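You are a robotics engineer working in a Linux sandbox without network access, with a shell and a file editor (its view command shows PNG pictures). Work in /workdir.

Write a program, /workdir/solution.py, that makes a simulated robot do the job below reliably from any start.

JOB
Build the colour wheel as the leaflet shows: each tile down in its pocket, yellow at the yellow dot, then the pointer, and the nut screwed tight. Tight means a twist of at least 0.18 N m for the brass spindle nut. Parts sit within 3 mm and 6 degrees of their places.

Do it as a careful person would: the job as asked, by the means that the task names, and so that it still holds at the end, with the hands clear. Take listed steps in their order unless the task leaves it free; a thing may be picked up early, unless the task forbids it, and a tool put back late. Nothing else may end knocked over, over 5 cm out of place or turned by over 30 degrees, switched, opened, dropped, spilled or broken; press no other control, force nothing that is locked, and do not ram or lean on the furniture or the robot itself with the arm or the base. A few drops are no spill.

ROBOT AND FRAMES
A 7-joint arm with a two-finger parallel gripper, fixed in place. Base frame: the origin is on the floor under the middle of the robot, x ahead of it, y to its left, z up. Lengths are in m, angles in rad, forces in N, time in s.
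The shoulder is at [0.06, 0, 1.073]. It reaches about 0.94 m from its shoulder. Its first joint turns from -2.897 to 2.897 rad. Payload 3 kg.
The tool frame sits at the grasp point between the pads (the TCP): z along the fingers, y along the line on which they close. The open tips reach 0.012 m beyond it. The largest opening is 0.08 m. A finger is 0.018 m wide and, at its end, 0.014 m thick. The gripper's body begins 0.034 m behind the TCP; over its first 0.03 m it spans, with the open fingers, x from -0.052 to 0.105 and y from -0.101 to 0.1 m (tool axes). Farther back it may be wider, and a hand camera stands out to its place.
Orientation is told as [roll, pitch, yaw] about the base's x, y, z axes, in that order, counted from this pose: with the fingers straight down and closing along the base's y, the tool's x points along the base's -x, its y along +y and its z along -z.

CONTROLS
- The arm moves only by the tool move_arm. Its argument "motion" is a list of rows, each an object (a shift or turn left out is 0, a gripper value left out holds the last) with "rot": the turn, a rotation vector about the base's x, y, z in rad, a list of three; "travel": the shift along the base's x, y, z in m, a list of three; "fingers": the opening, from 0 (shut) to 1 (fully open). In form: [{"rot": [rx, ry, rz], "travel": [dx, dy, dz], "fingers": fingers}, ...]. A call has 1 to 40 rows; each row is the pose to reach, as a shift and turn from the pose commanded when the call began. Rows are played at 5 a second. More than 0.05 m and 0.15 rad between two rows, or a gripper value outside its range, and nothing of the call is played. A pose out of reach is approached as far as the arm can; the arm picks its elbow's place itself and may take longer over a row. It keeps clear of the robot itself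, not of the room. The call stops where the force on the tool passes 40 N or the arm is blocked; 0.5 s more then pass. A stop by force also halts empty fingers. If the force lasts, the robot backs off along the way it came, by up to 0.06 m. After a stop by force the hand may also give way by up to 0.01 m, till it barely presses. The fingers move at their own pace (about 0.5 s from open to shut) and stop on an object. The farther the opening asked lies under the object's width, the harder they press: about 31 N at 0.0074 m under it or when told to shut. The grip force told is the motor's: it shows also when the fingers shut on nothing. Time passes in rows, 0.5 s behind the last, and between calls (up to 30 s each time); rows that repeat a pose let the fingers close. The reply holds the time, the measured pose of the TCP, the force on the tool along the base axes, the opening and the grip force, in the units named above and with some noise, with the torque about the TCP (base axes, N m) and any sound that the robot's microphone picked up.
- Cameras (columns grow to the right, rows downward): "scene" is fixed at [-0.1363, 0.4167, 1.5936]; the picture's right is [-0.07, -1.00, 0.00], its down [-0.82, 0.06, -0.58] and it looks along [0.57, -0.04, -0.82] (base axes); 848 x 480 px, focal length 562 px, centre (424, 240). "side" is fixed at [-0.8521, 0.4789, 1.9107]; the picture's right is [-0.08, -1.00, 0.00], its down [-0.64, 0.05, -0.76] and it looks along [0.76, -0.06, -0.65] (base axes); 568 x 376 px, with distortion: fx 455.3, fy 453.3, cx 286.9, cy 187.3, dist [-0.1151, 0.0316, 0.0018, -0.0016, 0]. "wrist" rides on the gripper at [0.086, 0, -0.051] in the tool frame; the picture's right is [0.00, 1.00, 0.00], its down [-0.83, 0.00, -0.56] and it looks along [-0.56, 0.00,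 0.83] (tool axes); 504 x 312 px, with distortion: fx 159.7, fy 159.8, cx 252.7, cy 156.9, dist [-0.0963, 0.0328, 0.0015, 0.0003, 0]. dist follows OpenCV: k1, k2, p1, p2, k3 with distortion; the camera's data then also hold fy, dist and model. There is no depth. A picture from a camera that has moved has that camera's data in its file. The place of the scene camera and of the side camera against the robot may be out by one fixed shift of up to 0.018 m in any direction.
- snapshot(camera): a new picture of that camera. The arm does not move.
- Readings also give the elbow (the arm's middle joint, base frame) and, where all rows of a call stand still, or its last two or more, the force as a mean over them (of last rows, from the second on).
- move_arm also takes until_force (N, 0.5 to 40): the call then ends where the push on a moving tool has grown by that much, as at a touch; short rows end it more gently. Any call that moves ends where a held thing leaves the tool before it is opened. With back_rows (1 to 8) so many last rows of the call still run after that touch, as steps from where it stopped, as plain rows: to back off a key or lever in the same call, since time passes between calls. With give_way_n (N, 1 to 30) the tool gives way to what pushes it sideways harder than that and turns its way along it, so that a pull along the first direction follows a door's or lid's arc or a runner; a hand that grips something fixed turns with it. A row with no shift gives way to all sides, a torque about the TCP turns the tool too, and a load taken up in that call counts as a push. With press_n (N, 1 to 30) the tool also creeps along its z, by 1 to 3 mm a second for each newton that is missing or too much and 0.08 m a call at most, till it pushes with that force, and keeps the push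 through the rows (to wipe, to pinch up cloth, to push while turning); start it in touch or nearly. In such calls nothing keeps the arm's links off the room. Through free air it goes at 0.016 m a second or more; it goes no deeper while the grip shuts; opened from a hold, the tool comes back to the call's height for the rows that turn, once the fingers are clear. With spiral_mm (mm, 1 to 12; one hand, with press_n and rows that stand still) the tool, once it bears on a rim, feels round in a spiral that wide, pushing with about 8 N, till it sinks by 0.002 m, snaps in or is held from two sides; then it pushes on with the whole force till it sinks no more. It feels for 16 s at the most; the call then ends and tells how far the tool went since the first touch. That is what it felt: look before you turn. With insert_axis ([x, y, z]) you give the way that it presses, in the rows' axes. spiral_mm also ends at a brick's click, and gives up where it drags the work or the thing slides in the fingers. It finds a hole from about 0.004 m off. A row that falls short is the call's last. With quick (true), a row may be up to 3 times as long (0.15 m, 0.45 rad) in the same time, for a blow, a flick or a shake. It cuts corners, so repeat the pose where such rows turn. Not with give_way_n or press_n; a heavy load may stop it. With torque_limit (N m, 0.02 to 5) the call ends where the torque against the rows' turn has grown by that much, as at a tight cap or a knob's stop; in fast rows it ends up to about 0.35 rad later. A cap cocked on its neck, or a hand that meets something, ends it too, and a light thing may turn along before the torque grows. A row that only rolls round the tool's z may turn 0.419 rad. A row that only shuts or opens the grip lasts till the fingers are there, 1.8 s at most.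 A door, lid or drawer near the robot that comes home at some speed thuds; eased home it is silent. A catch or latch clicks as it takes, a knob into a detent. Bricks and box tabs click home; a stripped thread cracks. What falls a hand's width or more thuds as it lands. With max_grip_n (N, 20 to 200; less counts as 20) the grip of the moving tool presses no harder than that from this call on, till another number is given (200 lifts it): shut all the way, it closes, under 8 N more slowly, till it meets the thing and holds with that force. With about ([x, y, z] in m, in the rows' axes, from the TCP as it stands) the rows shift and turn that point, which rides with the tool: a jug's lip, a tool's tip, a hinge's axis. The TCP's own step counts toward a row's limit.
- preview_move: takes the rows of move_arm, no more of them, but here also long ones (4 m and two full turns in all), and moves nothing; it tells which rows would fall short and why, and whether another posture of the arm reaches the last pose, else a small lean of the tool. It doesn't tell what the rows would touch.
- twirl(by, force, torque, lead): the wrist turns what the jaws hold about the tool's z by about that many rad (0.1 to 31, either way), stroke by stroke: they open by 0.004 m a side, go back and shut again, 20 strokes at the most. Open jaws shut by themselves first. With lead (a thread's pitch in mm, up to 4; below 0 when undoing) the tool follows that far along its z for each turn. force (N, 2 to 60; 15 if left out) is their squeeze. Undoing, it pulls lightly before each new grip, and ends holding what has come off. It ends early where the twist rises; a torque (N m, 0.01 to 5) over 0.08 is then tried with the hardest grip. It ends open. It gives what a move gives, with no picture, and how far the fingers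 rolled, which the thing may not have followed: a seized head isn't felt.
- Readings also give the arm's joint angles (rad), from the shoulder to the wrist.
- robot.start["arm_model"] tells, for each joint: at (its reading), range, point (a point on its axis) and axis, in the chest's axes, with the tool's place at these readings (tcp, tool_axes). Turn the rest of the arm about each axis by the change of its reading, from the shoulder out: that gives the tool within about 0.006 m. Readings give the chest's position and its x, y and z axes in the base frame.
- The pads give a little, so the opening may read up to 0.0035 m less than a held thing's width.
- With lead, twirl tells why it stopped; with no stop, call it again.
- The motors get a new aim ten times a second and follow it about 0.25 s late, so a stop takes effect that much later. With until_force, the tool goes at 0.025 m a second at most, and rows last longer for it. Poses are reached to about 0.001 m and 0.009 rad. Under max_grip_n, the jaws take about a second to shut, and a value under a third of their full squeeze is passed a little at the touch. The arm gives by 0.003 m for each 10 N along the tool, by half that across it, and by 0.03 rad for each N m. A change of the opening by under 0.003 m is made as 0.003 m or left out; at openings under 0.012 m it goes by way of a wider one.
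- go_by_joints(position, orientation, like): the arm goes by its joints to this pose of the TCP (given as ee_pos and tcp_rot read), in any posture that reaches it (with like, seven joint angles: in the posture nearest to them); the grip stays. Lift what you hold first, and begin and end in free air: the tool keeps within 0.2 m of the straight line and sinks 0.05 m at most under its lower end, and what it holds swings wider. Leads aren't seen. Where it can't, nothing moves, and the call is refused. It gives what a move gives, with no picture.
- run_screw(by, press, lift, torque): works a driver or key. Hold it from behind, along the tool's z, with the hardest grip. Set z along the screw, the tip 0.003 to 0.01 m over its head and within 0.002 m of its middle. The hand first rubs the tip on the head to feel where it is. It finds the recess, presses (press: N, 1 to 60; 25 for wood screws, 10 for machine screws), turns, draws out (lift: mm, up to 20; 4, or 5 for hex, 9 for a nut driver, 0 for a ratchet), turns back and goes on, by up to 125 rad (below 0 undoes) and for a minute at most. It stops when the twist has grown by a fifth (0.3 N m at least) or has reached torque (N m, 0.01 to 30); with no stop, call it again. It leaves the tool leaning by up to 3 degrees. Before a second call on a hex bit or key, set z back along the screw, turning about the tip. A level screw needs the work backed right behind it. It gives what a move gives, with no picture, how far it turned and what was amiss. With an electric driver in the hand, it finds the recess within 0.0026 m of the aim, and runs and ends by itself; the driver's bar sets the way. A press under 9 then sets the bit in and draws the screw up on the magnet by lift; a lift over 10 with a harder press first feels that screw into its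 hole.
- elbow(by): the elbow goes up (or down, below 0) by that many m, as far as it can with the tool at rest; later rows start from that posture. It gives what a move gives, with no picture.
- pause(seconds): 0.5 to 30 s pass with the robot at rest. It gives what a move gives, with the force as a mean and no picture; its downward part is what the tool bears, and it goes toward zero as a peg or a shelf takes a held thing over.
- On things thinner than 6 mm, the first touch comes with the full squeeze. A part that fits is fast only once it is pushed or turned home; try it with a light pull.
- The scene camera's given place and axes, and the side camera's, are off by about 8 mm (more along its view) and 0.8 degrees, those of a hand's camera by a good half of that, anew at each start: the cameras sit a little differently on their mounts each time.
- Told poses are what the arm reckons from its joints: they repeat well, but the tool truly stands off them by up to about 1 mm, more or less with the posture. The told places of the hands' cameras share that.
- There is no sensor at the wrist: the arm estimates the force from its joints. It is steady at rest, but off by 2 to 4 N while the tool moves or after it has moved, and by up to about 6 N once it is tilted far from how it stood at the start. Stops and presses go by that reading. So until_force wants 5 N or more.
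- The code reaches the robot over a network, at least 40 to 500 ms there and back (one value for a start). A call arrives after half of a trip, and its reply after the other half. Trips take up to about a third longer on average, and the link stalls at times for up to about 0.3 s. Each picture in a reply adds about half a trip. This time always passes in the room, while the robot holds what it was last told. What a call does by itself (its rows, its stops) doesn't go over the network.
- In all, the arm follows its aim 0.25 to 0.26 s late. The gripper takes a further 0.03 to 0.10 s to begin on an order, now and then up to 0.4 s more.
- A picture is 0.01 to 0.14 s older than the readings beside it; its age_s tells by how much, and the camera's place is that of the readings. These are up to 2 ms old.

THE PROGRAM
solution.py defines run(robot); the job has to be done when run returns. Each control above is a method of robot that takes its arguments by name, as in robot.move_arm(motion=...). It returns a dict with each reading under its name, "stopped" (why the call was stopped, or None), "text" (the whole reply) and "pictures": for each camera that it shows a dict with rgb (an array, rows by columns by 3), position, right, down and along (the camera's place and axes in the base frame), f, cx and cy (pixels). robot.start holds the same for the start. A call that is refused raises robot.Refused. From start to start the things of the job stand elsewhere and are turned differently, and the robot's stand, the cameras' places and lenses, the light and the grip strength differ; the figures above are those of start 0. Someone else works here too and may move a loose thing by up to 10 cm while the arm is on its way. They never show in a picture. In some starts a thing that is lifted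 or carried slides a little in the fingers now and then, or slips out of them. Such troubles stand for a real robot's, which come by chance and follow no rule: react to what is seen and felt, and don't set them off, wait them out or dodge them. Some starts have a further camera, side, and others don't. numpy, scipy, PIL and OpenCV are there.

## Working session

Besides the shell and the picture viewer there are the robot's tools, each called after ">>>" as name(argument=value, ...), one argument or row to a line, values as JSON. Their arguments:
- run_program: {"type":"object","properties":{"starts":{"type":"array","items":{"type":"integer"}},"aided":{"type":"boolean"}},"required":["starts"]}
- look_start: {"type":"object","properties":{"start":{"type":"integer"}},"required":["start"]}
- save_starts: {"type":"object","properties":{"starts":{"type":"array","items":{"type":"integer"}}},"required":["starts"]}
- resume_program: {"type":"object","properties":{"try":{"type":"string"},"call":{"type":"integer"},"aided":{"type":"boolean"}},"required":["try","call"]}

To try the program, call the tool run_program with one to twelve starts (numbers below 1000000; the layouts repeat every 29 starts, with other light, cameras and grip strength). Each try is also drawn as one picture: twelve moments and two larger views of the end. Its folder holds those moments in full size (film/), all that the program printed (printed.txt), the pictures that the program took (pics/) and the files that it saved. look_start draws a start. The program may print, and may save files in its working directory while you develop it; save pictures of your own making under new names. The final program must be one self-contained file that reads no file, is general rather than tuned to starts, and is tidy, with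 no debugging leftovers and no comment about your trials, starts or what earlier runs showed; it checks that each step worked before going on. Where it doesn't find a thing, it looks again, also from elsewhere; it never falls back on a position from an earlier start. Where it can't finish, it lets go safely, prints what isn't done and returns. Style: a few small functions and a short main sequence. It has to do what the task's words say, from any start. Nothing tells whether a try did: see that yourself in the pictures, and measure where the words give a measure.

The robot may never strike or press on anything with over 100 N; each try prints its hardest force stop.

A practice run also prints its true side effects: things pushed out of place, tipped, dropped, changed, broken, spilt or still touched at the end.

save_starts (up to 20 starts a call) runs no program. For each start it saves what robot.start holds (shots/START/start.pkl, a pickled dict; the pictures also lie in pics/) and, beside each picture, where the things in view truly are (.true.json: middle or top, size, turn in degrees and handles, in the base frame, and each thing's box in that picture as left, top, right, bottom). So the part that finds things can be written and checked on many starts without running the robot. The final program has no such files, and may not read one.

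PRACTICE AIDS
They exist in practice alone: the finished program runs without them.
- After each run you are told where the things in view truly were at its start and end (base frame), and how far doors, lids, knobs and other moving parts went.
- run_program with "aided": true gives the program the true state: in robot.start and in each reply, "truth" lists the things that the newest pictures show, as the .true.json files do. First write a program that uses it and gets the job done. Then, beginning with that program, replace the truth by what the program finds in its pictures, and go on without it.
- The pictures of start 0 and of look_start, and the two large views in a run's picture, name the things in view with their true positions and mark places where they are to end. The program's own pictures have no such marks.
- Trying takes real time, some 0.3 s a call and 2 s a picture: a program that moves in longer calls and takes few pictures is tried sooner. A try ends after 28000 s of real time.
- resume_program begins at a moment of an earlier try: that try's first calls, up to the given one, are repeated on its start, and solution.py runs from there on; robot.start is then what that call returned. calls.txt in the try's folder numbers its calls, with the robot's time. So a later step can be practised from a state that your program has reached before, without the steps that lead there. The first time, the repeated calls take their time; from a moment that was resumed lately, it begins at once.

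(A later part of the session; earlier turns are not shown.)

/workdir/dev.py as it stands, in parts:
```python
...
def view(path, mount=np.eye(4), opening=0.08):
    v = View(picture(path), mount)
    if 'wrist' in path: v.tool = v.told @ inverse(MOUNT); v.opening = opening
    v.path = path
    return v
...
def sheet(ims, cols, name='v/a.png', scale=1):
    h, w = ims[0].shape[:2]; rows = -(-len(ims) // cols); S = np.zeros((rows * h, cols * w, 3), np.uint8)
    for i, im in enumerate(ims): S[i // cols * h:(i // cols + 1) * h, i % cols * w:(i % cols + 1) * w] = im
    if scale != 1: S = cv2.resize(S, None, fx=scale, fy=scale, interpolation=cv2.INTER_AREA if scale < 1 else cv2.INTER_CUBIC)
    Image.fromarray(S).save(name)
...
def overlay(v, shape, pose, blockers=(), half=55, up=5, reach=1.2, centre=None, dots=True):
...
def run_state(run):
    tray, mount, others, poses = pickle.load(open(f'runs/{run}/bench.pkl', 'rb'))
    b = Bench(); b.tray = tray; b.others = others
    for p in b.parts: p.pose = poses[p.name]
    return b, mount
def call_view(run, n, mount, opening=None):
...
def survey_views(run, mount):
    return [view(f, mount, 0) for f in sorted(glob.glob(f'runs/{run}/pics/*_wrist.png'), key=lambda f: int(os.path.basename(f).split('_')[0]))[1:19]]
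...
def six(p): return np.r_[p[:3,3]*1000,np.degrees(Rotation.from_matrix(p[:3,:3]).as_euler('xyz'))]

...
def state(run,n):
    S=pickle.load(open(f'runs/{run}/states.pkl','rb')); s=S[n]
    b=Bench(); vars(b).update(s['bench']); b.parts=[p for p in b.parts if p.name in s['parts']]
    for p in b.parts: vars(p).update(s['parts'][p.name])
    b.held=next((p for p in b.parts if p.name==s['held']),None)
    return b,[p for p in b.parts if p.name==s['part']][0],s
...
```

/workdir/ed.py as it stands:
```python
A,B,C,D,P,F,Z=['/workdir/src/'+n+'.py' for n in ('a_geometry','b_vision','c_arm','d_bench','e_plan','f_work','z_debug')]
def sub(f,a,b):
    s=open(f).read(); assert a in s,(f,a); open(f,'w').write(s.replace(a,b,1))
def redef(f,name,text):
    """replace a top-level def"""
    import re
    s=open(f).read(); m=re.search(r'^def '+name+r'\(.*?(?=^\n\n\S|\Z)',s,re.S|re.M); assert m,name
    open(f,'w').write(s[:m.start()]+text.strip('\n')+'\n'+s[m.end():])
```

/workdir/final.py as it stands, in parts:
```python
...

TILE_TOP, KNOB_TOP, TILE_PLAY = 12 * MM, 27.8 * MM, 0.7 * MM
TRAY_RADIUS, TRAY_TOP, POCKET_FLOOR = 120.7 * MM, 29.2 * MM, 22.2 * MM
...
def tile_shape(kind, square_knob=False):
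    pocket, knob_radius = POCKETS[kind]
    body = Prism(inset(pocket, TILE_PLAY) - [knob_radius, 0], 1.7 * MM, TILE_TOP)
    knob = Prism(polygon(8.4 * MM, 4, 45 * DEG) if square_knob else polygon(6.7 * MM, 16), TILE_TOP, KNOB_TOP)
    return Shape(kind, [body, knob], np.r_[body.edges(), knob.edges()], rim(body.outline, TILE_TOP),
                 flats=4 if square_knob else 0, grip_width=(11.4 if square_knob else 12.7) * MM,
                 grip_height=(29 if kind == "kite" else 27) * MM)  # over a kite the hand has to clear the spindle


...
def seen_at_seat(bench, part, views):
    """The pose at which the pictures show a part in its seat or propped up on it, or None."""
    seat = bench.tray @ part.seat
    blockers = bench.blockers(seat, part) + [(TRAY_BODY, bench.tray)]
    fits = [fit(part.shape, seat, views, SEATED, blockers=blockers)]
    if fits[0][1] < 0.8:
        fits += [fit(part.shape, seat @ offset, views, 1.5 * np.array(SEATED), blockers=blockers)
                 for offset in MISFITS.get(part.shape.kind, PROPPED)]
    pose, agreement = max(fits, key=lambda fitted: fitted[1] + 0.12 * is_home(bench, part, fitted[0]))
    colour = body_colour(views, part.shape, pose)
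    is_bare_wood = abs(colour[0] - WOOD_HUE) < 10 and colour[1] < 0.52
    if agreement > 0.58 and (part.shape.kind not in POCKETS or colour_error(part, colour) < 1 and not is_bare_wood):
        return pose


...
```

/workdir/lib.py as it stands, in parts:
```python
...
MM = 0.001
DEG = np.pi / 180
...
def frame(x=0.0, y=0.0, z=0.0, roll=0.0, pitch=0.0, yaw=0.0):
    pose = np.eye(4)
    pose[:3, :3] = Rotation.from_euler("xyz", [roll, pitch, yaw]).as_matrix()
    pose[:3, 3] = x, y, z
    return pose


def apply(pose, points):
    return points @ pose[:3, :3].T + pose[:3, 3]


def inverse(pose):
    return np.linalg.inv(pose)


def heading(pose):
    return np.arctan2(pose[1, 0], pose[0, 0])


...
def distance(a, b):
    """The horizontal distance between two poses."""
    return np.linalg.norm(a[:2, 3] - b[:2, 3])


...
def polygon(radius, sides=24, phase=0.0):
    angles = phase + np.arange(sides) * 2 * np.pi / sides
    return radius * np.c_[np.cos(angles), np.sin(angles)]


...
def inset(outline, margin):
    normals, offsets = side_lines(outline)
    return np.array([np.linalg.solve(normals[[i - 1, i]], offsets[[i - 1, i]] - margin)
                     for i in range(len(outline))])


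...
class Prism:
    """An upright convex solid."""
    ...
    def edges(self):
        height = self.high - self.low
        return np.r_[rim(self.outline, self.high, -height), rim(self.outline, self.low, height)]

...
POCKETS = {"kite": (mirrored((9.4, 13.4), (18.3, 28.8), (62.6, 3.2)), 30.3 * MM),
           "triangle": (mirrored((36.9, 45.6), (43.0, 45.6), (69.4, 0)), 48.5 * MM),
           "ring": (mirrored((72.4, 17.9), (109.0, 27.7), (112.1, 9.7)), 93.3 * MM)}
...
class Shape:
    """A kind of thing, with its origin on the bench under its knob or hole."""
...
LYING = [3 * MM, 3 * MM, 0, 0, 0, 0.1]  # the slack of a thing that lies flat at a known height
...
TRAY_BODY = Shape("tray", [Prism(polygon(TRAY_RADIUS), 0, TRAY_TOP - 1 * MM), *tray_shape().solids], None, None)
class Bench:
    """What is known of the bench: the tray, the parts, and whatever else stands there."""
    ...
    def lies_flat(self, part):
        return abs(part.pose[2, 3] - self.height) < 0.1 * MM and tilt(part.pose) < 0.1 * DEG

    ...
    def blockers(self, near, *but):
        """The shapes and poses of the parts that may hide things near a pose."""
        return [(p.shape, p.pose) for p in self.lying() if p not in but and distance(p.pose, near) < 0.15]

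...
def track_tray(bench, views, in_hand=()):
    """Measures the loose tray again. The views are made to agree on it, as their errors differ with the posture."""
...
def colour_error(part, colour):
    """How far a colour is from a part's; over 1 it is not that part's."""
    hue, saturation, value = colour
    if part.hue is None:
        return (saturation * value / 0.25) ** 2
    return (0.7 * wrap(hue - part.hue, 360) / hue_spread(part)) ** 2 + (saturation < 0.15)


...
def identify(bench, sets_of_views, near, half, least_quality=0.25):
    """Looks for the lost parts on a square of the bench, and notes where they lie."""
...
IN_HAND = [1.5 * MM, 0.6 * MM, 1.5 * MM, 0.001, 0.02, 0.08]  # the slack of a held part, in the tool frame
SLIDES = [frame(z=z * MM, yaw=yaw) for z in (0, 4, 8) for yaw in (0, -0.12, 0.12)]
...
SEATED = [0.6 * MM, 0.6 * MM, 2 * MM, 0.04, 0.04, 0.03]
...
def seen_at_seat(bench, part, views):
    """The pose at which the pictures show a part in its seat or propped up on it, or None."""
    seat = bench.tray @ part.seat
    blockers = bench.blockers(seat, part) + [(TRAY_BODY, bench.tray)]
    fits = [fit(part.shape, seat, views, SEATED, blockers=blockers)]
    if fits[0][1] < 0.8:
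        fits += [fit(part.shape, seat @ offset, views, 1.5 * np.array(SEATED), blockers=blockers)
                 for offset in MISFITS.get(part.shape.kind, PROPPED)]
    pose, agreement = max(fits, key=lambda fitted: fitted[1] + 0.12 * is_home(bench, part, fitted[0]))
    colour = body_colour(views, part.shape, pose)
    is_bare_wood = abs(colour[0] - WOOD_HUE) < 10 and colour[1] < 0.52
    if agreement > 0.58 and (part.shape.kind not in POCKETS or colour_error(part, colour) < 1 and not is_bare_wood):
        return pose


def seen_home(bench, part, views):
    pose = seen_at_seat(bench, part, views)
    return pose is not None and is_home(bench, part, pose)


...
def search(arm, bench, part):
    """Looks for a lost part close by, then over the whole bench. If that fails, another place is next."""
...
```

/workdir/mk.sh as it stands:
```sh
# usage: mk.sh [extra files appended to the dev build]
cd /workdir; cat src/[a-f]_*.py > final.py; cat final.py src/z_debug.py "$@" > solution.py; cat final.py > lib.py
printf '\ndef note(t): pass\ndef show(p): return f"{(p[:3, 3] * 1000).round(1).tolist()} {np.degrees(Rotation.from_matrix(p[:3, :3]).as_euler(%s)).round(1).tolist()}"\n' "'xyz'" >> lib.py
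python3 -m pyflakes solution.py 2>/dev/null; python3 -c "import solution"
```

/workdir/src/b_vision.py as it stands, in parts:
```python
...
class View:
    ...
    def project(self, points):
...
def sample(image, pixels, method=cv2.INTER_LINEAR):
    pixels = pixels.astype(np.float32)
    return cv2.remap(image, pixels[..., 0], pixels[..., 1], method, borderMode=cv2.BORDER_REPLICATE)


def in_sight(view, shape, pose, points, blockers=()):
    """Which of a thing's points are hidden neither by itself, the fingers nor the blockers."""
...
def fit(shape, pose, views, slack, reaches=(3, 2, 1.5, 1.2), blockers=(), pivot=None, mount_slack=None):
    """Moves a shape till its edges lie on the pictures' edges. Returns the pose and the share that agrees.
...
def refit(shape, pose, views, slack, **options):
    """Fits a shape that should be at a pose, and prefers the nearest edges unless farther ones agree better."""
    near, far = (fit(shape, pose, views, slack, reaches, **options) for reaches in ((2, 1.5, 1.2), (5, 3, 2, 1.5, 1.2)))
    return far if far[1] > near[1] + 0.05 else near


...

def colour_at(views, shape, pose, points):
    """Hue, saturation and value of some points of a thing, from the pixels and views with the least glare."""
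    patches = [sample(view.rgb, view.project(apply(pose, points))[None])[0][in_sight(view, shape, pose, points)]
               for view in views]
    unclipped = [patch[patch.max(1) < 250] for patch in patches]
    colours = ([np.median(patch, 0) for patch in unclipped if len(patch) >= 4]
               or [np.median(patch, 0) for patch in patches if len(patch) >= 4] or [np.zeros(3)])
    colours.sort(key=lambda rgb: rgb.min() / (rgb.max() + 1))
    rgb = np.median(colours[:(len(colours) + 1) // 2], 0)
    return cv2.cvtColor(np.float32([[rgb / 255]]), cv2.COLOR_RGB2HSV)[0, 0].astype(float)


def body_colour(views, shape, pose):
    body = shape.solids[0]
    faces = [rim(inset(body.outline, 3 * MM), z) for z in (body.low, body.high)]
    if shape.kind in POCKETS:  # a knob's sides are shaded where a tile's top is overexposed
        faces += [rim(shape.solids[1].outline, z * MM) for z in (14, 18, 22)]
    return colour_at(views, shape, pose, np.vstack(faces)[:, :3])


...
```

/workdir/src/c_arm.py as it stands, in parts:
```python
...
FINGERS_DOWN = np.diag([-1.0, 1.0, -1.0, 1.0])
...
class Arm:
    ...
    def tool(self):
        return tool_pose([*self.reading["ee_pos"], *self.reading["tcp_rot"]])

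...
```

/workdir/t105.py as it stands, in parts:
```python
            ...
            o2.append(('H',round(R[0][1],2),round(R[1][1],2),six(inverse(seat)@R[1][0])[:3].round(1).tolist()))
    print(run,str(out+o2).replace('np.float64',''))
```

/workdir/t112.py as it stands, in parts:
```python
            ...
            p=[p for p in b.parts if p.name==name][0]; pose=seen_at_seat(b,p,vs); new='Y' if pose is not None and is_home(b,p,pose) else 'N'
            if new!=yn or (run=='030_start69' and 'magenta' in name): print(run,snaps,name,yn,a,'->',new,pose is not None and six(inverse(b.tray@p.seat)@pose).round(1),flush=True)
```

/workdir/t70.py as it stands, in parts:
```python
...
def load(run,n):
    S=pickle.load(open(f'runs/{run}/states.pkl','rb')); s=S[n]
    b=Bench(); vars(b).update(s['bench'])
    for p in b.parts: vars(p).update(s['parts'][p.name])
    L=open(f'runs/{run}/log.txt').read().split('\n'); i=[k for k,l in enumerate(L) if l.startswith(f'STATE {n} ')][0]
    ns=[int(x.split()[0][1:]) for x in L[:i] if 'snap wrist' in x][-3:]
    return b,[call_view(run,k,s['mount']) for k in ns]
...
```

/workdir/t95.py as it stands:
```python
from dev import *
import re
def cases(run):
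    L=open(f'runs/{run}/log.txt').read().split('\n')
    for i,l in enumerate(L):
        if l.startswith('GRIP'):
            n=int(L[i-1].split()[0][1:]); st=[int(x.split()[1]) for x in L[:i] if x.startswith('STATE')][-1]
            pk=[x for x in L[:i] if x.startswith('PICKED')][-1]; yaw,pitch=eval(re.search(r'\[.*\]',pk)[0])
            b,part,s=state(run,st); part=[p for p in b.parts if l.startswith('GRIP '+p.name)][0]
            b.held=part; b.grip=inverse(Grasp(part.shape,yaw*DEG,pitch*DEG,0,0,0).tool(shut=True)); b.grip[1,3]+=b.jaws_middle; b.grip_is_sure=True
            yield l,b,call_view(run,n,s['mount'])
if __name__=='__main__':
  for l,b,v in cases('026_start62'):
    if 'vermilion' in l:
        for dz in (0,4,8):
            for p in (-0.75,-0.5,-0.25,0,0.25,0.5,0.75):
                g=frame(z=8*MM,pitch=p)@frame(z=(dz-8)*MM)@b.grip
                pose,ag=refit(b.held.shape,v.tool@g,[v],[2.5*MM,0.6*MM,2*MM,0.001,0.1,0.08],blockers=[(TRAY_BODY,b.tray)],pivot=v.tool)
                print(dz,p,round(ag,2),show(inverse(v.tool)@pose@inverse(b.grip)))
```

View /workdir/v/a.png

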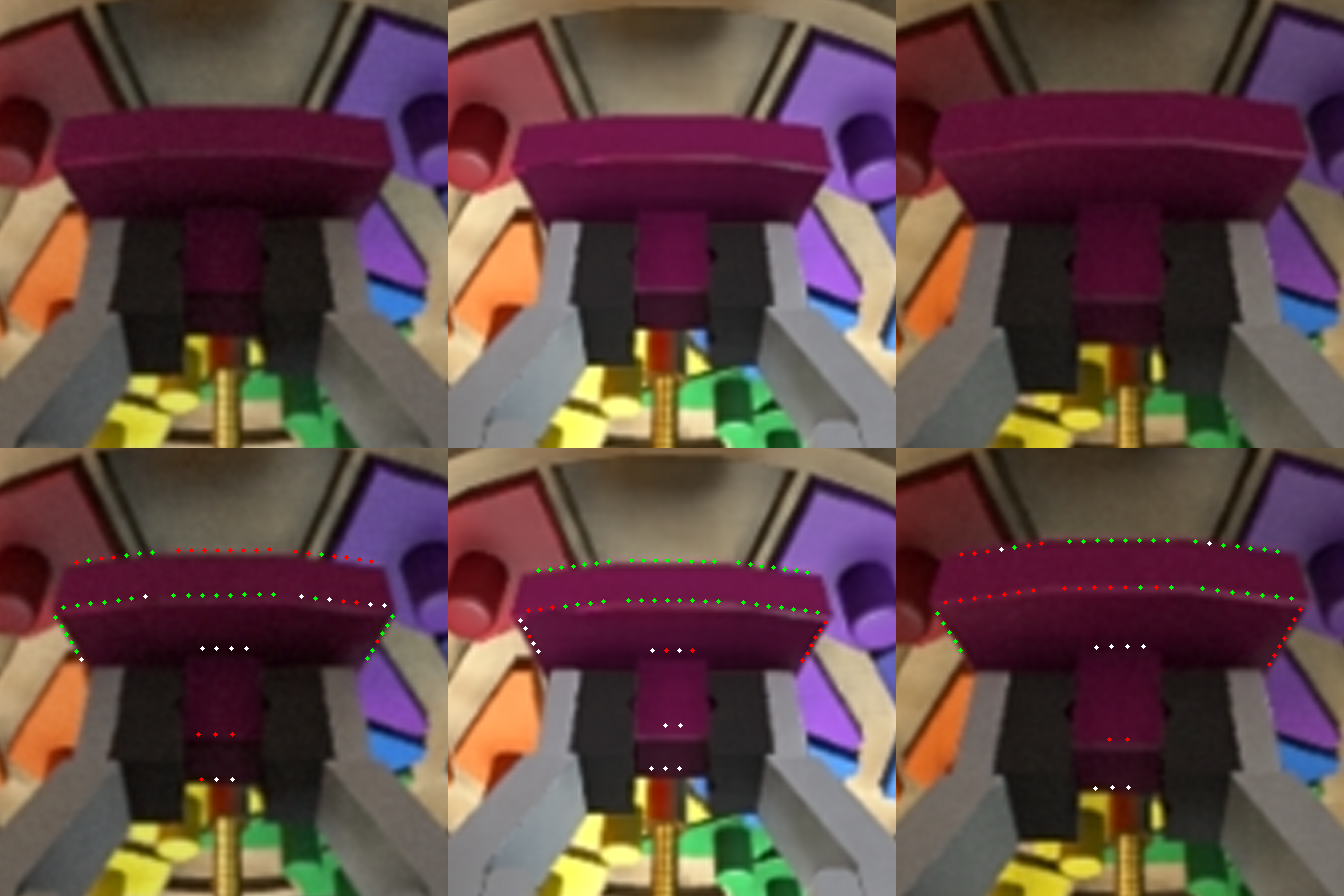

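```bash
cd /workdir && cat > t115.py <<'E'
import glob,re,numpy as np,collections
rows=[]
for f in sorted(glob.glob('runs/02[69]_*/log.txt')+glob.glob('runs/03[01]_*/log.txt')):
    L=[l for l in open(f) if l.startswith(('PICKED','GRIP','SPIRAL','HOME','TROUBLE'))]
    for i,l in enumerate(L):
        if l.startswith('GRIP') and 'pointer' not in l:
            d,r=map(eval,re.findall(r'\[.*?\]',l)); a=re.search(r'[\d.]+/[\d.]+',l)[0]
            rows.append((d[2],d[0],r[2],r[1],a,' '.join(l.split()[1:3]).replace(a,''),f[5:8]+f[14:17],L[i+1][:6]))
for r in sorted(rows):
    if r[0]>1.3 or abs(r[1])>1.9: print(*r,sep=' ',end=' ; ')
R=np.array([(r[1],r[-1]=='SPIRAL') for r in rows if abs(r[0])<2.5])
print()
for lo,hi in ((-9,-1.5),(-1.5,-1),(-1,-.5),(-.5,0),(0,.5),(.5,1),(1,1.5),(1.5,9)):
    m=(R[:,0]>=lo)&(R[:,0]<hi); print(lo,hi,m.sum(),R[m,1].mean().round(2))
E
python3 t115.py
```

```text
-1.3 2.1 0.5 -0.1 0.90/0.90 indigo ring 03193/ SPIRAL ; -0.5 2.2 4.1 -0.2 0.96/0.97 green ring 02663/ HOME?  ; 1.4 -1.7 -0.2 0.1 0.67/0.76 yellow kite 03073/ SPIRAL ; 1.4 -1.2 0.8 0.1 0.76/0.86 amber ring 02929/ SPIRAL ; 1.4 0.4 2.8 -0.5 0.96/1.00 red ring 02662/ SPIRAL ; 1.5 -0.7 0.2 0.4 0.59/0.74 magenta ring 02984/ HOME?  ; 1.5 -0.2 1.8 0.9 0.70/0.87 magenta ring 03189/ SPIRAL ; 1.6 -1.2 -0.3 0.1 0.70/0.81 magenta ring 02664/ HOME?  ; 1.6 2.5 -1.4 2.0 0.83/0.83 violet ring 03194/ SPIRAL ; 1.7 -2.3 -0.1 -0.2 0.70/0.78 magenta ring 03081/ SPIRAL ; 1.7 -1.8 0.3 0.1 0.62/0.75 orange ring 02654/ HOME?  ; 1.8 -1.7 0.5 -0.3 0.66/0.84 magenta ring 02668/ SPIRAL ; 1.8 -1.0 0.2 0.4 0.67/0.76 yellow ring 03083/ HOME?  ; 1.8 -0.9 -0.1 0.2 0.58/0.87 orange ring 03081/ SPIRAL ; 1.8 0.7 2.3 -0.3 0.83/0.83 orange ring 03196/ HOME?  ; 1.8 1.0 0.1 -0.5 0.93/0.93 vermilion ring 02929/ HOME?  ; 1.8 2.4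 2.5 1.3 0.69/0.73 red kite 02655/ SPIRAL ; 1.9 -1.7 -0.2 -0.4 0.59/0.85 magenta ring 03081/ HOME?  ; 1.9 -1.5 0.1 0.1 0.76/0.87 violet ring 02661/ HOME?  ; 1.9 -1.1 3.4 0.5 0.65/0.85 yellow ring 031116 HOME?  ; 1.9 -1.0 -0.2 0.3 0.68/0.90 violet ring 03188/ HOME?  ; 1.9 -0.5 -0.1 0.2 0.54/0.85 magenta ring 03188/ SPIRAL ; 1.9 -0.3 -1.8 0.5 0.65/0.85 red kite 03073/ HOME?  ; 2.0 -2.1 1.3 -0.2 0.57/0.78 magenta ring 03069/ SPIRAL ; 2.0 -1.8 0.9 -0.1 0.60/0.71 orange ring 03087/ SPIRAL ; 2.0 -1.3 -0.3 0.3 0.68/0.81 magenta ring 030113 HOME?  ; 2.0 -1.1 -1.0 0.9 0.71/0.83 amber ring 03188/ HOME?  ; 2.0 0.7 2.7 -0.3 0.87/0.87 violet ring 02965/ HOME?  ; 2.0 1.2 -0.3 -1.5 0.97/1.00 vermilion ring 02668/ HOME?  ; 2.1 -1.9 2.4 0.2 0.72/0.82 yellow ring 03081/ HOME?  ; 2.1 0.9 0.0 -0.8 0.94/0.94 vermilion ring 03195/ SPIRAL ; 2.2 -1.5 -0.9 0.4 0.68/0.85 violet ring 03074/ HOME?  ; 2.2 -1.5 -0.5 0.0 0.67/0.77 magenta ring 03071/ SPIRAL ; 2.2 -0.8 -0.2 0.2 0.61/0.73 yellow ring 03192/ HOME?  ; 2.2 1.4 -2.0 -0.2 0.77/0.85 orange ring 02986/ SPIRAL ; 2.3 -1.0 0.2 0.4 0.63/0.89 violet ring 02929/ HOME?  ; 2.4 -0.9 0.6 0.8 0.67/0.76 magenta ring 03193/ SPIRAL ; 2.4 -0.6 0.3 0.1 0.58/0.82 magenta ring 03070/ HOME?  ; 2.4 0.3 0.2 -0.6 0.83/0.83 magenta ring 02966/ HOME?  ; 2.5 -0.7 -1.6 -0.2 0.73/0.82 orange ring 031116 HOME?  ; 2.5 -0.4 -2.7 -0.6 0.64/0.76 orange ring 03074/ HOME?  ; 2.6 0.9 0.0 -0.7 0.76/0.89 indigo ring 03196/ HOME?  ; 2.7 -1.2 0.8 0.5 0.65/0.79 orange ring 02967/ HOME?  ; 2.7 0.3 0.1 -0.1 0.92/0.92 vermilion ring 03074/ HOME?  ; 3.0 -0.3 -0.4 -0.6 0.76/0.87 amber ring 03074/ HOME?  ; 3.0 0.8 -0.3 -0.3 0.87/0.87 teal ring 03193/ HOME?  ; 3.0 1.7 -0.3 -0.7 0.91/0.91 lime ring 02668/ SPIRAL ; 3.1 1.1 0.1 -0.5 0.95/0.95 teal ring 02986/ HOME?  ; 3.7 0.5 -1.6 -0.4 0.99/0.99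 red ring 03197/ HOME?  ; 3.7 1.7 0.6 -0.4 0.72/0.86 yellow kite 03195/ SPIRAL ; 3.8 0.7 3.4 -0.3 0.93/0.98 blue ring 02660/ TROUBL ; 4.0 0.9 -0.2 -0.0 0.94/0.94 red kite 03081/ HOME?  ; 4.1 1.1 -1.6 -0.4 0.78/0.93 red ring 02966/ HOME?  ; 4.2 0.7 -0.2 -0.8 0.64/0.93 red ring 03087/ SPIRAL ; 4.2 0.9 -0.3 -0.3 0.64/0.93 amber ring 02986/ SPIRAL ; 4.4 0.2 -0.5 0.2 0.69/0.81 violet ring 031116 HOME?  ; 5.5 -0.8 -2.5 0.6 0.56/0.77 green ring 02965/ HOME?  ; 5.5 0.6 0.1 0.2 0.64/0.97 amber ring 02966/ HOME?  ; 5.6 0.3 2.9 -0.3 0.78/0.94 blue ring 02975/ HOME?  ; 5.7 0.5 0.0 0.2 0.63/0.93 teal ring 02975/ SPIRAL ; 5.8 0.7 0.1 1.5 0.21/0.72 violet triangle 02660/ SPIRAL ; 6.3 1.1 2.4 -0.4 0.17/0.83 green ring 02655/ SPIRAL ; 6.9 0.3 0.3 -0.6 0.53/0.84 violet ring 03071/ HOME?  ; 7.3 0.2 -0.4 0.5 0.51/0.75 violet triangle 03071/ HOME?  ; 8.2 1.5 -0.3 0.3 0.58/0.72 yellow ring 031115 HOME?  ; 8.4 0.3 3.5 -0.5 0.33/0.65 vermilion ring 02662/ SPIRAL ; 8.7 -0.8 7.2 0.3 0.40/0.80 yellow kite 02662/ HOME?  ; 10.0 0.5 -0.9 -0.3 0.74/0.89 lime ring 02658/ HOME?  ; 
-9 -1.5 10 0.5
-1.5 -1 19 0.21
-1 -0.5 72 0.18
-0.5 0 185 0.17
0 0.5 309 0.24
0.5 1 199 0.32
1 1.5 91 0.23
1.5 9 19 0.37
```

```bash
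cd /workdir && cat > t116.py <<'E'
from t95 import *
if not os.path.exists('ring_views.pkl'):
    data=[]
    for run in sorted(d.split('/')[1] for d in glob.glob('runs/03[01]_*/states.pkl')):
        for l,b,v in cases(run):
            z=eval(re.findall(r'\[.*?\]',l)[0])[2]
            if 'tile' in l and z<2.5 and np.random.rand()<(0.8 if abs(heading(inverse(b.grip)@FINGERS_DOWN))>2 else 0.25): data.append((l,b.held.shape.kind,b.held.shape.flats,b.grip,b.tray,v.path,v.mount,v.opening))
    pickle.dump(data,open('ring_views.pkl','wb'))
data=[(l,k,f,g,t,view(p,m,o)) for l,k,f,g,t,p,m,o in pickle.load(open('ring_views.pkl','rb'))]
def mk(kind,sq,p):
    lo,top,play,lowplay,kt=p
    pocket, knob_radius = POCKETS[kind]
    body = Prism(inset(pocket, play*MM) - [knob_radius, 0], lo * MM, top*MM)
    knob = Prism(polygon(8.4 * MM, 4, 45 * DEG) if sq else polygon(6.7 * MM, 16), top*MM, kt*MM)
    return Shape(kind, [body, knob], np.r_[body.edges(), knob.edges()], None)
def score(p,pr=False):
    S={(k,f):mk(k,f,p) for k in POCKETS for f in (0,4)}; R=[]
    for l,k,f,g,tray,v in data:
        q,ag=fit(S[k,f],v.tool@g,[v],IN_HAND,(3,2,1.5,1.2),blockers=[(TRAY_BODY,tray)],pivot=v.tool)
        R.append((ag,*six(inverse(v.tool)@q@inverse(g))[[0,2]],abs(heading(inverse(g)@FINGERS_DOWN))>2))
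    R=np.array(R)
    if pr:
        for back in (0,1): r=R[R[:,3]==back]; print(' back',back,len(r),r[:,:3].mean(0).round(2),r[:,:3].std(0).round(2),np.sort(r[:,0])[:5].round(2))
    return R[:,0].mean()-0.03*(R[:,1]**2).mean()
p=np.array([1.7,12,0.7,0,27.8]); best=score(p,True); print(best)
for step in (0.4,0.2):
    for i in (0,1,2,4):
        for s in (-1,1):
            while True:
                q=p.copy(); q[i]+=s*step*(0.5 if i==2 else 1); sc=score(q)
                if sc>best+0.002: p,best=q,sc
                else: break
    print(step,p.round(2),round(best,3),flush=True)
score(p,True)
E
time python3 t116.py
```

```text
 back 0 66 [ 0.85  0.22 -0.69] [0.1  0.66 0.51] [0.6  0.63 0.65 0.65 0.7 ]
 back 1 111 [ 0.79  0.27 -0.74] [0.12 0.71 0.62] [0.45 0.51 0.55 0.57 0.58]
0.7988646275121047
0.4 [ 0.9 12.   0.9  0.  27.8] 0.835
0.2 [ 0.9 12.   0.9  0.  27.8] 0.835
 back 0 66 [ 0.83  0.01 -0.69] [0.11 0.9  0.62] [0.36 0.61 0.64 0.65 0.66]
 back 1 111 [ 0.87 -0.1  -0.73] [0.07 0.78 0.63] [0.64 0.64 0.7  0.75 0.75]
real	0m36.349s
user	0m36.031s
sys	0m0.581s
```

```bash
cd /workdir && sed -i '/^p=np.array(\[1.7/,$d' t116.py && cat > t117.py <<'E'
from t116 import *
ly=[]
for run in sorted(d.split('/')[1] for d in glob.glob('runs/031_*/states.pkl')):
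    L=open(f'runs/{run}/log.txt').read().split('\n')
    for i,l in enumerate(L):
        if l.startswith('PICKED') and 'tile' in l and np.random.rand()<0.35:
            n=[int(x.split()[0][1:]) for x in L[:i] if 'snap wrist' in x][-1]; st=[int(x.split()[1]) for x in L[:i] if x.startswith('STATE')][-1]
            b,part,s=state(run,st)
            if b.lies_flat(part): ly.append((part,call_view(run,n,s['mount'])))
for lo,play in ((1.7,0.7),(1.3,0.7),(0.9,0.7),(1.3,0.8),(0.9,0.8),(1.3,0.9),(0.9,0.9),(0.5,0.9)):
    p=[lo,12,play,0,27.8]; S={(k,f):mk(k,f,p) for k in POCKETS for f in (0,4)}; R={}
    for l,k,f,g,tray,v in data:
        q,ag=refit(S[k,f],v.tool@g,[v],IN_HAND,blockers=[(TRAY_BODY,tray)],pivot=v.tool)
        R.setdefault((k[0],int(abs(heading(inverse(g)@FINGERS_DOWN))>2)),[]).append((ag,six(inverse(v.tool)@q@inverse(g))[0]))
    a=[refit(S[pt.shape.kind,pt.shape.flats],pt.pose,[v],LYING)[1] for pt,v in ly]
    print(lo,play,'lying %.3f %.2f'%(np.mean(a),np.sort(a)[2]),' '.join('%s%d %.2f x%+.1f±%.1f |'%(*k,np.mean(R[k],0)[0],np.mean(R[k],0)[1],np.std(R[k],0)[1]) for k in sorted(R)))
E
python3 t117.py
```

```text
1.7 0.7 lying 0.872 0.68 k0 0.79 x-0.0±0.6 | k1 0.86 x+0.6±0.6 | r0 0.88 x+0.4±0.6 | r1 0.81 x+0.3±0.7 | t0 0.92 x+0.1±0.6 | t1 0.76 x+0.2±0.5 |
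1.3 0.7 lying 0.882 0.71 k0 0.80 x-0.3±0.7 | k1 0.87 x+0.3±0.7 | r0 0.88 x+0.2±0.8 | r1 0.84 x-0.1±0.7 | t0 0.90 x-0.5±0.7 | t1 0.80 x-0.5±0.4 |
0.9 0.7 lying 0.889 0.72 k0 0.80 x-0.9±0.8 | k1 0.90 x-0.1±0.7 | r0 0.85 x-0.1±0.8 | r1 0.87 x-0.5±0.8 | t0 0.89 x-1.2±0.9 | t1 0.85 x-1.1±0.5 |
1.3 0.8 lying 0.896 0.70 k0 0.80 x-0.2±0.8 | k1 0.89 x+0.4±0.7 | r0 0.87 x+0.4±0.8 | r1 0.85 x+0.1±0.8 | t0 0.90 x-0.1±0.7 | t1 0.80 x-0.2±0.4 |
0.9 0.8 lying 0.904 0.70 k0 0.81 x-0.7±0.8 | k1 0.89 x+0.2±0.7 | r0 0.84 x+0.1±0.8 | r1 0.88 x-0.3±0.8 | t0 0.89 x-0.9±0.9 | t1 0.85 x-0.8±0.5 |
1.3 0.9 lying 0.899 0.76 k0 0.79 x-0.1±0.8 | k1 0.88 x+0.7±0.7 | r0 0.87 x+0.6±0.8 | r1 0.85 x+0.3±0.8 | t0 0.89 x+0.1±0.7 | t1 0.80 x+0.1±0.4 |
0.9 0.9 lying 0.903 0.75 k0 0.82 x-0.5±0.8 | k1 0.89 x+0.4±0.7 | r0 0.84 x+0.3±0.8 | r1 0.88 x-0.1±0.8 | t0 0.89 x-0.6±0.9 | t1 0.85 x-0.5±0.5 |
0.5 0.9 lying 0.904 0.76 k0 0.81 x-0.8±0.8 | k1 0.88 x+0.2±0.7 | r0 0.82 x+0.0±1.0 | r1 0.88 x-0.4±0.7 | t0 0.88 x-1.2±1.0 | t1 0.86 x-1.0±0.5 |
```

```bash
cd /workdir && cat > t118.py <<'E'
from t116 import *
import re
C=[]
for run in sys.argv[1:]:
  for l,b,v in cases(run):
    d=eval(re.findall(r'\[.*?\]',l)[0])
    if 'tile' in l and d[2]>1.3: C.append((run,l,d,b,v))
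for lo,play,pen in ((1.7,0.7,0),(1.2,0.8,0),(1.2,0.8,0.06)):
  out=[]
  for run,l,d,b,v in C:
    sh=mk(b.held.shape.kind,b.held.shape.flats,[lo,12,play,0,27.8]); g=frame(z=-0.4*MM)@b.grip
    def m(s):
        p,a=refit(sh,v.tool@s@g,[v],IN_HAND,blockers=[(TRAY_BODY,b.tray)],pivot=v.tool); e=six(inverse(v.tool)@p@inverse(g)); return e,a-pen*abs(e[0]-0.3)
    e,a=m(np.eye(4))
    if a<0.8:
        e2,a2=max(map(m,SLIDES),key=lambda f:f[1])
        if a2>max(a,0.6)+0.08: e,a=e2,a2
    out.append((d[0],d[2],e[0],e[2],a))
  o=np.array(out); false=(o[:,0]<-0.45)&(o[:,1]<2.8); real=o[:,1]>2.9
  print(lo,play,pen,'false:',false.sum(),'x',o[false,2].round(1).tolist(),'\n   real dz:',(o[real,3]-o[real,1]).round(1).tolist(),'min ag',o[:,4].min().round(2))
E
(python3 t118.py $(cd runs; ls -d 030_* 029_*) > o0.txt 2>&1 & python3 t118.py $(cd runs; ls -d 031_* 026_*) > o1.txt 2>&1; wait); cat o0.txt o1.txt
```

```text
1.7 0.7 0 false: 16 x [-1.0, 0.4, -0.0, -0.5, -1.6, -0.4, 0.4, 0.7, -0.1, -1.2, 0.8, 1.5, -1.1, 0.4, -0.3, -1.9] 
   real dz: [-3.0, -0.7, 0.5, 0.6, -0.8, 0.3, 0.8, -2.3, 1.1, -0.0, -1.6, 1.0] min ag 0.55
1.2 0.8 0 false: 16 x [-0.3, 0.5, -0.4, 0.2, 0.2, -1.2, -0.6, -0.4, -1.0, -0.2, -1.7, 1.3, 0.6, 1.0, -0.6, -0.3] 
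   real dz: [0.4, -3.6, 0.4, 0.6, -1.1, -0.3, -0.3, 0.3, 1.1, -1.0, -1.7, 1.0] min ag 0.73
1.2 0.8 0.06 false: 16 x [-0.3, 0.5, -0.4, 0.2, 0.2, -1.2, -0.6, -0.4, -1.0, -0.2, 0.9, 1.3, 0.6, 1.0, -0.6, -0.3] 
   real dz: [-2.7, -0.5, 0.4, 0.6, -0.6, -0.3, -0.3, 0.3, 1.1, -1.0, -1.7, 1.3] min ag 0.66
1.7 0.7 0 false: 11 x [-2.0, -1.3, -1.8, 0.2, 0.5, -0.2, -0.1, 0.0, -1.2, -0.3, -0.4] 
   real dz: [0.3, -0.1, 2.5, -0.1, 0.2, -9.7, -0.7, -6.6, 0.3, -0.8, -2.5, -0.0] min ag 0.44
1.2 0.8 0 false: 11 x [-1.2, -0.4, -1.9, -0.2, 0.2, -0.5, -0.4, -0.6, 0.0, -0.6, 0.3] 
   real dz: [0.9, -11.2, 2.7, -0.1, 0.1, -9.9, -0.7, -8.0, -2.2, 0.1, 4.6, -0.0] min ag 0.43
1.2 0.8 0.06 false: 11 x [-1.2, -0.4, 0.1, -0.2, 0.2, -0.5, -0.4, -0.6, 0.0, -0.6, 0.3] 
   real dz: [0.9, -11.2, 2.7, -0.1, 0.0, -9.9, -0.7, -8.0, 0.1, 0.1, 4.6, -0.0] min ag 0.24
```

```bash
cd /workdir && rm -f v/a.png; cat > t119.py <<'E'
from dev import *
ims=[]
for run in sys.argv[1:]:
    L=open(f'runs/{run}/log.txt').read().split('\n')
    st=[int(x.split()[1]) for x in L if x.startswith('STATE')][-1]; snaps=[int(x.split()[0][1:]) for x in L if 'snap wrist' in x][-3:]
    b,nut,s=state(run,st); b.held=None; nut.pose=b.tray@nut.seat; vs=[call_view(run,n,s['mount']) for n in snaps]; track_tray(b,vs); nut.pose=b.tray@nut.seat
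    out=[]
    for p in (b.parts[-2],b.parts[-1],b.parts[2],b.parts[5]):
        pose=seen_at_seat(b,p,vs); e=six(inverse(b.tray@p.seat)@pose)
        out.append('%s xy %.1f z %.1f yaw %.1f'%(p.name[:6],np.hypot(*e[:2]),e[2],e[5]))
    tw=[x for x in L if ' twirl ' in x][-1]
    print(run[-8:],' | '.join(out),'|',tw.split('STOP')[-1][:50] if 'STOP' in tw else 'no stop',[x[4:17] for x in L if x.startswith('NUT')][-1])
    v=vs[1]; ims.append(overlay(v,nut.shape,b.tray@frame(z=0.03),half=110,up=1.5 and 2,dots=False)[::1,::1])
sheet(ims[:12],4,scale=0.7)
E
python3 t119.py $(cd runs; ls -d 031_* 030_*)
```

```text
start113 pointe xy 0.2 z 0.5 yaw 0.5 | nut xy 0.1 z -0.2 yaw 0.6 | blue k xy 0.7 z 0.8 yaw -0.9 | green  xy 0.8 z -0.8 yaw 0.1 |  the twist at the wrist rose to the torque asked f resists True 
_start69 pointe xy 0.7 z 0.1 yaw -0.1 | nut xy 0.2 z -0.4 yaw 1.1 | blue k xy 0.4 z -0.5 yaw -1.1 | green  xy 1.0 z -1.1 yaw 0.0 |  the twist at the wrist rose to the torque asked f resists True 
_start70 pointe xy 0.9 z 0.4 yaw 0.3 | nut xy 0.1 z -0.2 yaw 0.9 | blue k xy 1.0 z -0.1 yaw -0.3 | green  xy 0.4 z 0.1 yaw -0.5 |  the twist at the wrist rose to the torque asked f resists True 
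_start71 pointe xy 0.5 z 0.3 yaw -1.0 | nut xy 0.1 z -0.3 yaw 0.9 | blue k xy 0.5 z -0.4 yaw -0.9 | green  xy 0.3 z -0.9 yaw -0.5 |  the twist at the wrist rose to the torque asked f resists True 
_start72 pointe xy 0.3 z 0.2 yaw -0.7 | nut xy 0.2 z -0.3 yaw 0.6 | blue k xy 0.9 z -0.4 yaw -0.2 | green  xy 0.7 z -0.7 yaw 0.2 |  the twist at the wrist rose to the torque asked f resists True Traceback (most recent call last):
  File "/workdir/t119.py", line 9, in <module>
    pose=seen_at_seat(b,p,vs); e=six(inverse(b.tray@p.seat)@pose)
                                     ~~~~~~~~~~~~~~~~~~~~~~^~~~~
ValueError: matmul: Input operand 1 does not have enough dimensions (has 0, gufunc core with signature (n?,k),(k,m?)->(n?,m?) requires 1)
```

```bash
cd /workdir && rm -f v/a.png; python3 - <<'E'
s=open('t119.py').read()
s=s.replace("        pose=seen_at_seat(b,p,vs); e=six(inverse(b.tray@p.seat)@pose)\n","        pose=seen_at_seat(b,p,vs)\n        if pose is None:\n            seat=b.tray@p.seat; q,a=fit(p.shape,seat,vs,SEATED,blockers=b.blockers(seat,p)+[(TRAY_BODY,b.tray)]); out.append(f'{p.name} NONE {a:.2f} {six(inverse(seat)@q).round(1)}'); continue\n        e=six(inverse(b.tray@p.seat)@pose)\n")
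s=s.replace("'%s xy %.1f z %.1f yaw %.1f'%(p.name[:6],","'%s %.1f %.1f %.1f'%(p.name[:3],").replace("[:50] if","[23:41] if")
open('t119.py','w').write(s)
E
python3 t119.py $(cd runs; ls -d 031_* ; ls -d 030_* | tail -7)
```

```text
start115 poi 0.7 0.3 -0.6 | nut 0.1 -0.3 1.1 | blu 0.9 -0.1 -0.3 | gre 0.9 -0.6 -0.0 |  rose to the torqu resists True 
start116 poi 0.5 0.2 0.4 | nut 0.1 -0.3 0.4 | blu 1.4 -0.0 -0.1 | gre 0.7 -1.1 0.4 |  rose to the torqu resists True 
_start88 poi 0.6 0.2 1.0 | nut 0.1 -0.7 0.6 | blu 0.2 -0.2 -0.8 | green triangle tile NONE 0.86 [ 0.2 -0.3 -1.1  0.9  0.6  0.4] |  rose to the torqu resists True 
_start89 poi 0.4 0.5 -0.1 | nut 0.3 -0.3 0.7 | blue kite tile NONE 0.84 [-0.3 -0.1  0.  -0.8 -1.  -0.2] | gre 0.2 0.1 1.0 |  rose to the torqu resists True 
_start90 poi 0.7 0.3 0.0 | nut 0.1 -0.4 -0.1 | blu 0.8 -0.3 -0.3 | gre 0.9 -0.6 -0.2 |  rose to the torqu resists True 
_start91 poi 0.9 0.1 -0.1 | nut 0.4 -0.3 0.6 | blu 0.7 -0.4 -0.6 | gre 0.4 -1.2 0.4 |  rose to the torqu resists True 
_start92 poi 0.6 0.4 0.1 | nut 0.1 -0.2 0.8 | blu 0.7 -0.2 -0.7 | gre 0.6 -0.7 0.4 |  rose to the torqu resists True 
_start93 poi 0.1 0.4 0.4 | nut 0.3 -0.1 1.5 | blu 1.1 -0.6 -1.5 | gre 1.0 -0.7 0.2 |  rose to the torqu resists True 
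_start94 poi 0.9 0.5 -0.1 | nut 0.2 -0.3 -0.4 | blu 0.1 0.0 -1.3 | gre 0.3 -0.9 -0.6 |  rose to the torqu resists True 
_start95 poi 0.3 0.3 0.1 | nut 0.3 -0.3 0.6 | blu 0.0 -0.2 -1.4 | gre 0.7 -1.4 0.3 |  rose to the torqu resists True 
_start96 poi 0.2 0.2 0.3 | nut 0.2 -0.4 1.0 | blu 0.4 -0.2 -0.6 | gre 0.3 -1.0 -0.1 |  rose to the torqu resists True 
_start97 poi 0.5 0.3 0.5 | nut 0.2 -0.5 0.5 | blu 0.5 -0.2 -0.4 | green triangle tile NONE 0.83 [ 0.5 -0.2 -0.9  0.   1.2  0.1] |  rose to the torqu resists True 
_start73 poi 0.9 0.4 0.0 | nut 0.3 -0.2 0.8 | blu 0.6 -0.4 -0.5 | green triangle tile NONE 0.90 [ 0.8  0.3 -0.8  0.9  0.4  0.1] |  rose to the torqu resists True 
_start74 poi 0.5 0.4 -0.4 | nut 0.0 -0.0 0.6 | blu 0.9 -0.5 0.3 | gre 0.7 -0.8 -0.2 |  rose to the torqu resists True 
_start77 poi 0.9 0.4 -0.4 | nut 0.3 -0.1 0.4 | blu 0.8 -0.4 0.9 | green triangle tile NONE 0.78 [-0.  -0.8 -0.5 -0.   1.2  0. ] |  rose to the torqu resists True 
_start79 poi 0.5 0.5 -0.1 | nut 0.2 -0.1 0.5 | blu 0.3 -0.3 -0.4 | gre 0.2 0.1 0.8 |  rose to the torqu resists True 
_start81 poi 0.8 0.3 -0.1 | nut 0.1 -0.2 0.2 | blu 0.9 -0.3 0.6 | gre 0.4 -0.0 0.9 |  rose to the torqu resists True 
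_start83 poi 0.8 0.2 -0.3 | nut 0.2 -0.4 0.1 | blu 0.9 -0.2 -0.2 | gre 0.6 1.1 0.1 |  rose to the torqu resists True 
_start87 poi 0.7 0.3 0.0 | nut 0.4 -0.3 0.5 | blu 0.7 -0.4 -0.5 | green triangle tile NONE 0.76 [ 0.2 -0.6 -0.9  0.2  1.  -0.3] |  rose to the torqu resists True 
```

```bash
cd /workdir && python3 - <<'E'
from ed import *
sub(B,'''def colour_at(views, shape, pose, points):''','''def colour_at(views, shape, pose, points, blockers=()):''')
sub(B,'''    patches = [sample(view.rgb, view.project(apply(pose, points))[None])[0][in_sight(view, shape, pose, points)]
               for view in views]
''','''    patches = [sample(view.rgb, view.project(apply(pose, points))[None])[0] for view in views]
    patches = [patch[in_sight(view, shape, pose, points, blockers)] for view, patch in zip(views, patches)]
''')
sub(B,'def body_colour(views, shape, pose):','def body_colour(views, shape, pose, blockers=()):')
sub(B,'np.vstack(faces)[:, :3])','np.vstack(faces)[:, :3], blockers)')
sub(F,'colour = body_colour(views, part.shape, pose)\n    is_bare','colour = body_colour(views, part.shape, pose, blockers)\n    is_bare')
E
sh mk.sh; cat > t120.py <<'E'
from dev import *
for run in sys.argv[1:]:
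    L=open(f'runs/{run}/log.txt').read().split('\n')
    st=[int(x.split()[1]) for x in L if x.startswith('STATE')][-1]; snaps=[int(x.split()[0][1:]) for x in L if 'snap wrist' in x][-3:]
    b,nut,s=state(run,st); b.held=None; nut.pose=b.tray@nut.seat; vs=[call_view(run,n,s['mount']) for n in snaps]; track_tray(b,vs); nut.pose=b.tray@nut.seat
    worst=(0,)
    for p in b.parts[:18]:
        seat=b.tray@p.seat; bl=b.blockers(seat,p)+[(TRAY_BODY,b.tray)]
        c=body_colour(vs,p.shape,seat,bl); worst=max(worst,(round(colour_error(p,c),2),p.name,round(p.hue),c.round(2).tolist()))
        if not seen_home(b,p,vs): print('  NOT',run,p.name,round(fit(p.shape,seat,vs,SEATED,blockers=bl)[1],2),round(p.hue),c.round(2),body_colour(vs,p.shape,seat).round(2))
    if worst[0]>0.35: print(run,worst)
E
(python3 t120.py $(cd runs; ls -d 030_*) > o0.txt 2>&1 & python3 t120.py $(cd runs; ls -d 031_*) > o1.txt 2>&1; wait); cat o0.txt o1.txt | sed 's/np.float64//g'
```

```text
030_start69 ((0.4), 'magenta ring tile', 322, [339.69, 0.72, 0.7])
030_start71 ((0.63), 'magenta ring tile', 316, [338.43, 0.71, 0.74])
030_start79 ((0.41), 'magenta ring tile', 320, [338.46, 0.72, 0.66])
030_start83 ((0.49), 'magenta ring tile', 310, [330.0, 0.71, 0.44])
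031_start89 ((0.59), 'violet ring tile', 289, [311.11, 0.53, 0.5])
031_start91 ((0.57), 'magenta ring tile', 319, [340.2, 0.71, 0.56])
```

```bash
cd /workdir && python3 - <<'E'
from ed import *
sub(F,'''    if agreement > 0.58 and (part.shape.kind not in POCKETS or colour_error(part, colour) < 1 and not is_bare_wood):''','''    if agreement > 0.58 and (part.shape.kind not in POCKETS or colour_error(part, colour) < 1.5 and not is_bare_wood):''')
sub(A,'27.8 * MM, 0.7 * MM','27.8 * MM, 0.8 * MM')
sub(A,'1.7 * MM, TILE_TOP','1.3 * MM, TILE_TOP')
E
sh mk.sh; sed -i "s/ or (run=='030_start69' and 'magenta' in name)//" t112.py; (python3 t112.py $(cd runs; ls -d 030_*) > o0.txt 2>&1 & python3 t112.py $(cd runs; ls -d 031_*) > o1.txt 2>&1; wait); cat o0.txt o1.txt; cat t80.py | head -30; awk 'length>120' final.py | wc -l
```

```text
030_start69 [401, 403, 405] magenta ring tile Y 0.59 -> N [  8.1  -1.7   5.   -0.4 -14.5   0.3]
030_start69 [413, 415, 417] magenta ring tile Y 0.63 -> N [  8.1  -1.8   5.   -1.  -14.8   0.4]
030_start69 [425, 427, 429] magenta ring tile Y 0.61 -> N [  8.1  -1.7   5.   -0.5 -14.6   0. ]
030_start69 [474, 476, 478] magenta ring tile Y 0.60 -> N [  7.9  -1.7   4.8  -0.4 -14.4   0.3]
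030_start74 [277] indigo ring tile Y 0.75 -> N [ 0.9  1.1  1.7  3.5 -1.3 -0.9]
031_start92 [286] magenta ring tile N 0.68 -> Y [ 0.4 -0.1  0.2 -0.   0.4 -0.2]
031_start93 [299] indigo ring tile N 0.69 -> Y [ 0.1  0.2  0.2  0.6 -0.6  0.2]
031_start94 [319] magenta ring tile N 0.71 -> Y [ 0.   0.2 -0.4 -0.5 -0.1 -0.4]
031_start97 [311] magenta ring tile N 0.67 -> Y [ 0.7  0.7 -0.1 -0.  -0.6  0.5]
# identification on saved surveys: compare with what was stored, list costs
from dev import *
import lib
from multiprocessing import Pool
def one(run):
    cv2.setNumThreads(1)
    old,m=run_state(run); vs=survey_views(run,m)
    b=Bench(); b.tray=old.tray; b.height=old.tray[2,3]
    identify(b,[vs],b.tray,0.6)
    out=[]
    for p,q in zip(b.parts,old.parts):
        if p.pose is None or q.pose is None: out.append(f"{p.name}: {'none' if p.pose is None else 'found'}/{'none' if q.pose is None else 'found'}")
        elif distance(p.pose,q.pose)>3*MM: out.append(f"{p.name}: differs {distance(p.pose,q.pose)*1000:.0f}")
        elif p.hue and abs(wrap(p.colour[0]-p.hue,360))>11: out.append(f"({p.name} {wrap(p.colour[0]-p.hue,360):.0f})")
    return run,out
runs=sorted({d[0] for d in pickle.load(open('colours.pkl','rb'))})
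with Pool(2) as P:
    for run,out in P.imap(one,runs[::-1]): print(run,out,flush=True)
0
```

```bash
cd /workdir && cat > t121.py <<'E'
from dev import *
from multiprocessing import Pool
def one(run):
    cv2.setNumThreads(1)
    old,m=run_state(run); vs=survey_views(run,m)
    b=Bench(); b.tray=old.tray; b.height=old.tray[2,3]
    identify(b,[vs],b.tray,0.6)
    out=[]
    for p,q in zip(b.parts,old.parts):
        if p.pose is None or q.pose is None: out.append(f"{p.name}: {'none' if p.pose is None else 'found'}/{'none' if q.pose is None else 'found'}")
        elif distance(p.pose,q.pose)>3*MM: out.append(f"{p.name}: differs {distance(p.pose,q.pose)*1000:.0f}")
    return run,out
runs=sorted(d.split('/')[1] for d in glob.glob('runs/0[23][019]_*/states.pkl') if d[5:8]>='029')
with Pool(2) as P:
    R=list(P.imap(one,runs))
print(len(R),[r for r in R if r[1]])
E
time python3 t121.py; sh mk.sh src/y_inject.py; cat src/y_inject.py
```

```text
36 [('029_start29', ['blue ring tile: none/found']), ('030_start87', ['blue ring tile: none/found']), ('031_start116', ['blue ring tile: none/found']), ('031_start89', ['violet triangle tile: none/found']), ('031_start93', ['blue ring tile: none/found'])]


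# ---- development: injected drops
DROP_P, DROP_R, DROP_KINDS, SKIP_AFTER = 0.2, 0.14, ("kite", "triangle", "ring", "pointer", "nut"), 10
def inject(spy):
    rng = np.random.default_rng(int(abs(spy.start['pictures']['scene']['position'][0]) * 1e6))
    _play, decided = Arm.play, set()
    def play(self, stances, opening=None, **options):
        b = _state.get('bench'); part = b and b.held
        if part and part.name not in decided and opening is None and not options and np.linalg.norm(stances[-1][:2] - self.aim[:2]) > 0.03:
            near = [i for i, s in enumerate(stances) if np.linalg.norm(s[:2] - b.tray[:2, 3]) < DROP_R]
            if near:
                decided.add(part.name)
                if part.shape.kind in DROP_KINDS and rng.random() < (0.6 if part.step > 3 else DROP_P):
                    k = int(rng.choice(near)); stances = stances[:k + 2]
                    rows, start, wide = [], frame(*self.aim), (self.opening + 0.007) / MAX_OPENING
                    for i, stance in enumerate(stances):
                        turn = Rotation.from_matrix((frame(*stance) @ inverse(start))[:3, :3]).as_rotvec()
                        rows.append({"travel": (stance[:3] - self.aim[:3]).tolist(), "rot": turn.tolist()})
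                        if i >= k: rows[-1]["fingers"] = wide
                    self.call("move_arm", motion=rows); self.aim = stances[-1].copy()
                    self.grip(0)
                    note(f"DROP {part.name} at {show(inverse(b.tray) @ self.tool @ b.grip)}")
                    _state['dropped'] = part, part.attempts
                    self.reading['stopped'] = "the held thing left the tool"
                    return self.reading['stopped']
        return _play(self, stances, opening, **options)
    Arm.play = play
    _adv = advance
    def adv(arm, bench, part):
        p, n = _state.get('dropped', (None, 0))
        if SKIP_AFTER and p is part and bench.held is None and part.attempts > n + SKIP_AFTER:
            note(f"GIVEUP {part.name}"); bench.parts.remove(part); return
        _adv(arm, bench, part)
    globals()['advance'] = adv
real	8m28.535s
user	16m7.420s
sys	0m15.535s
```

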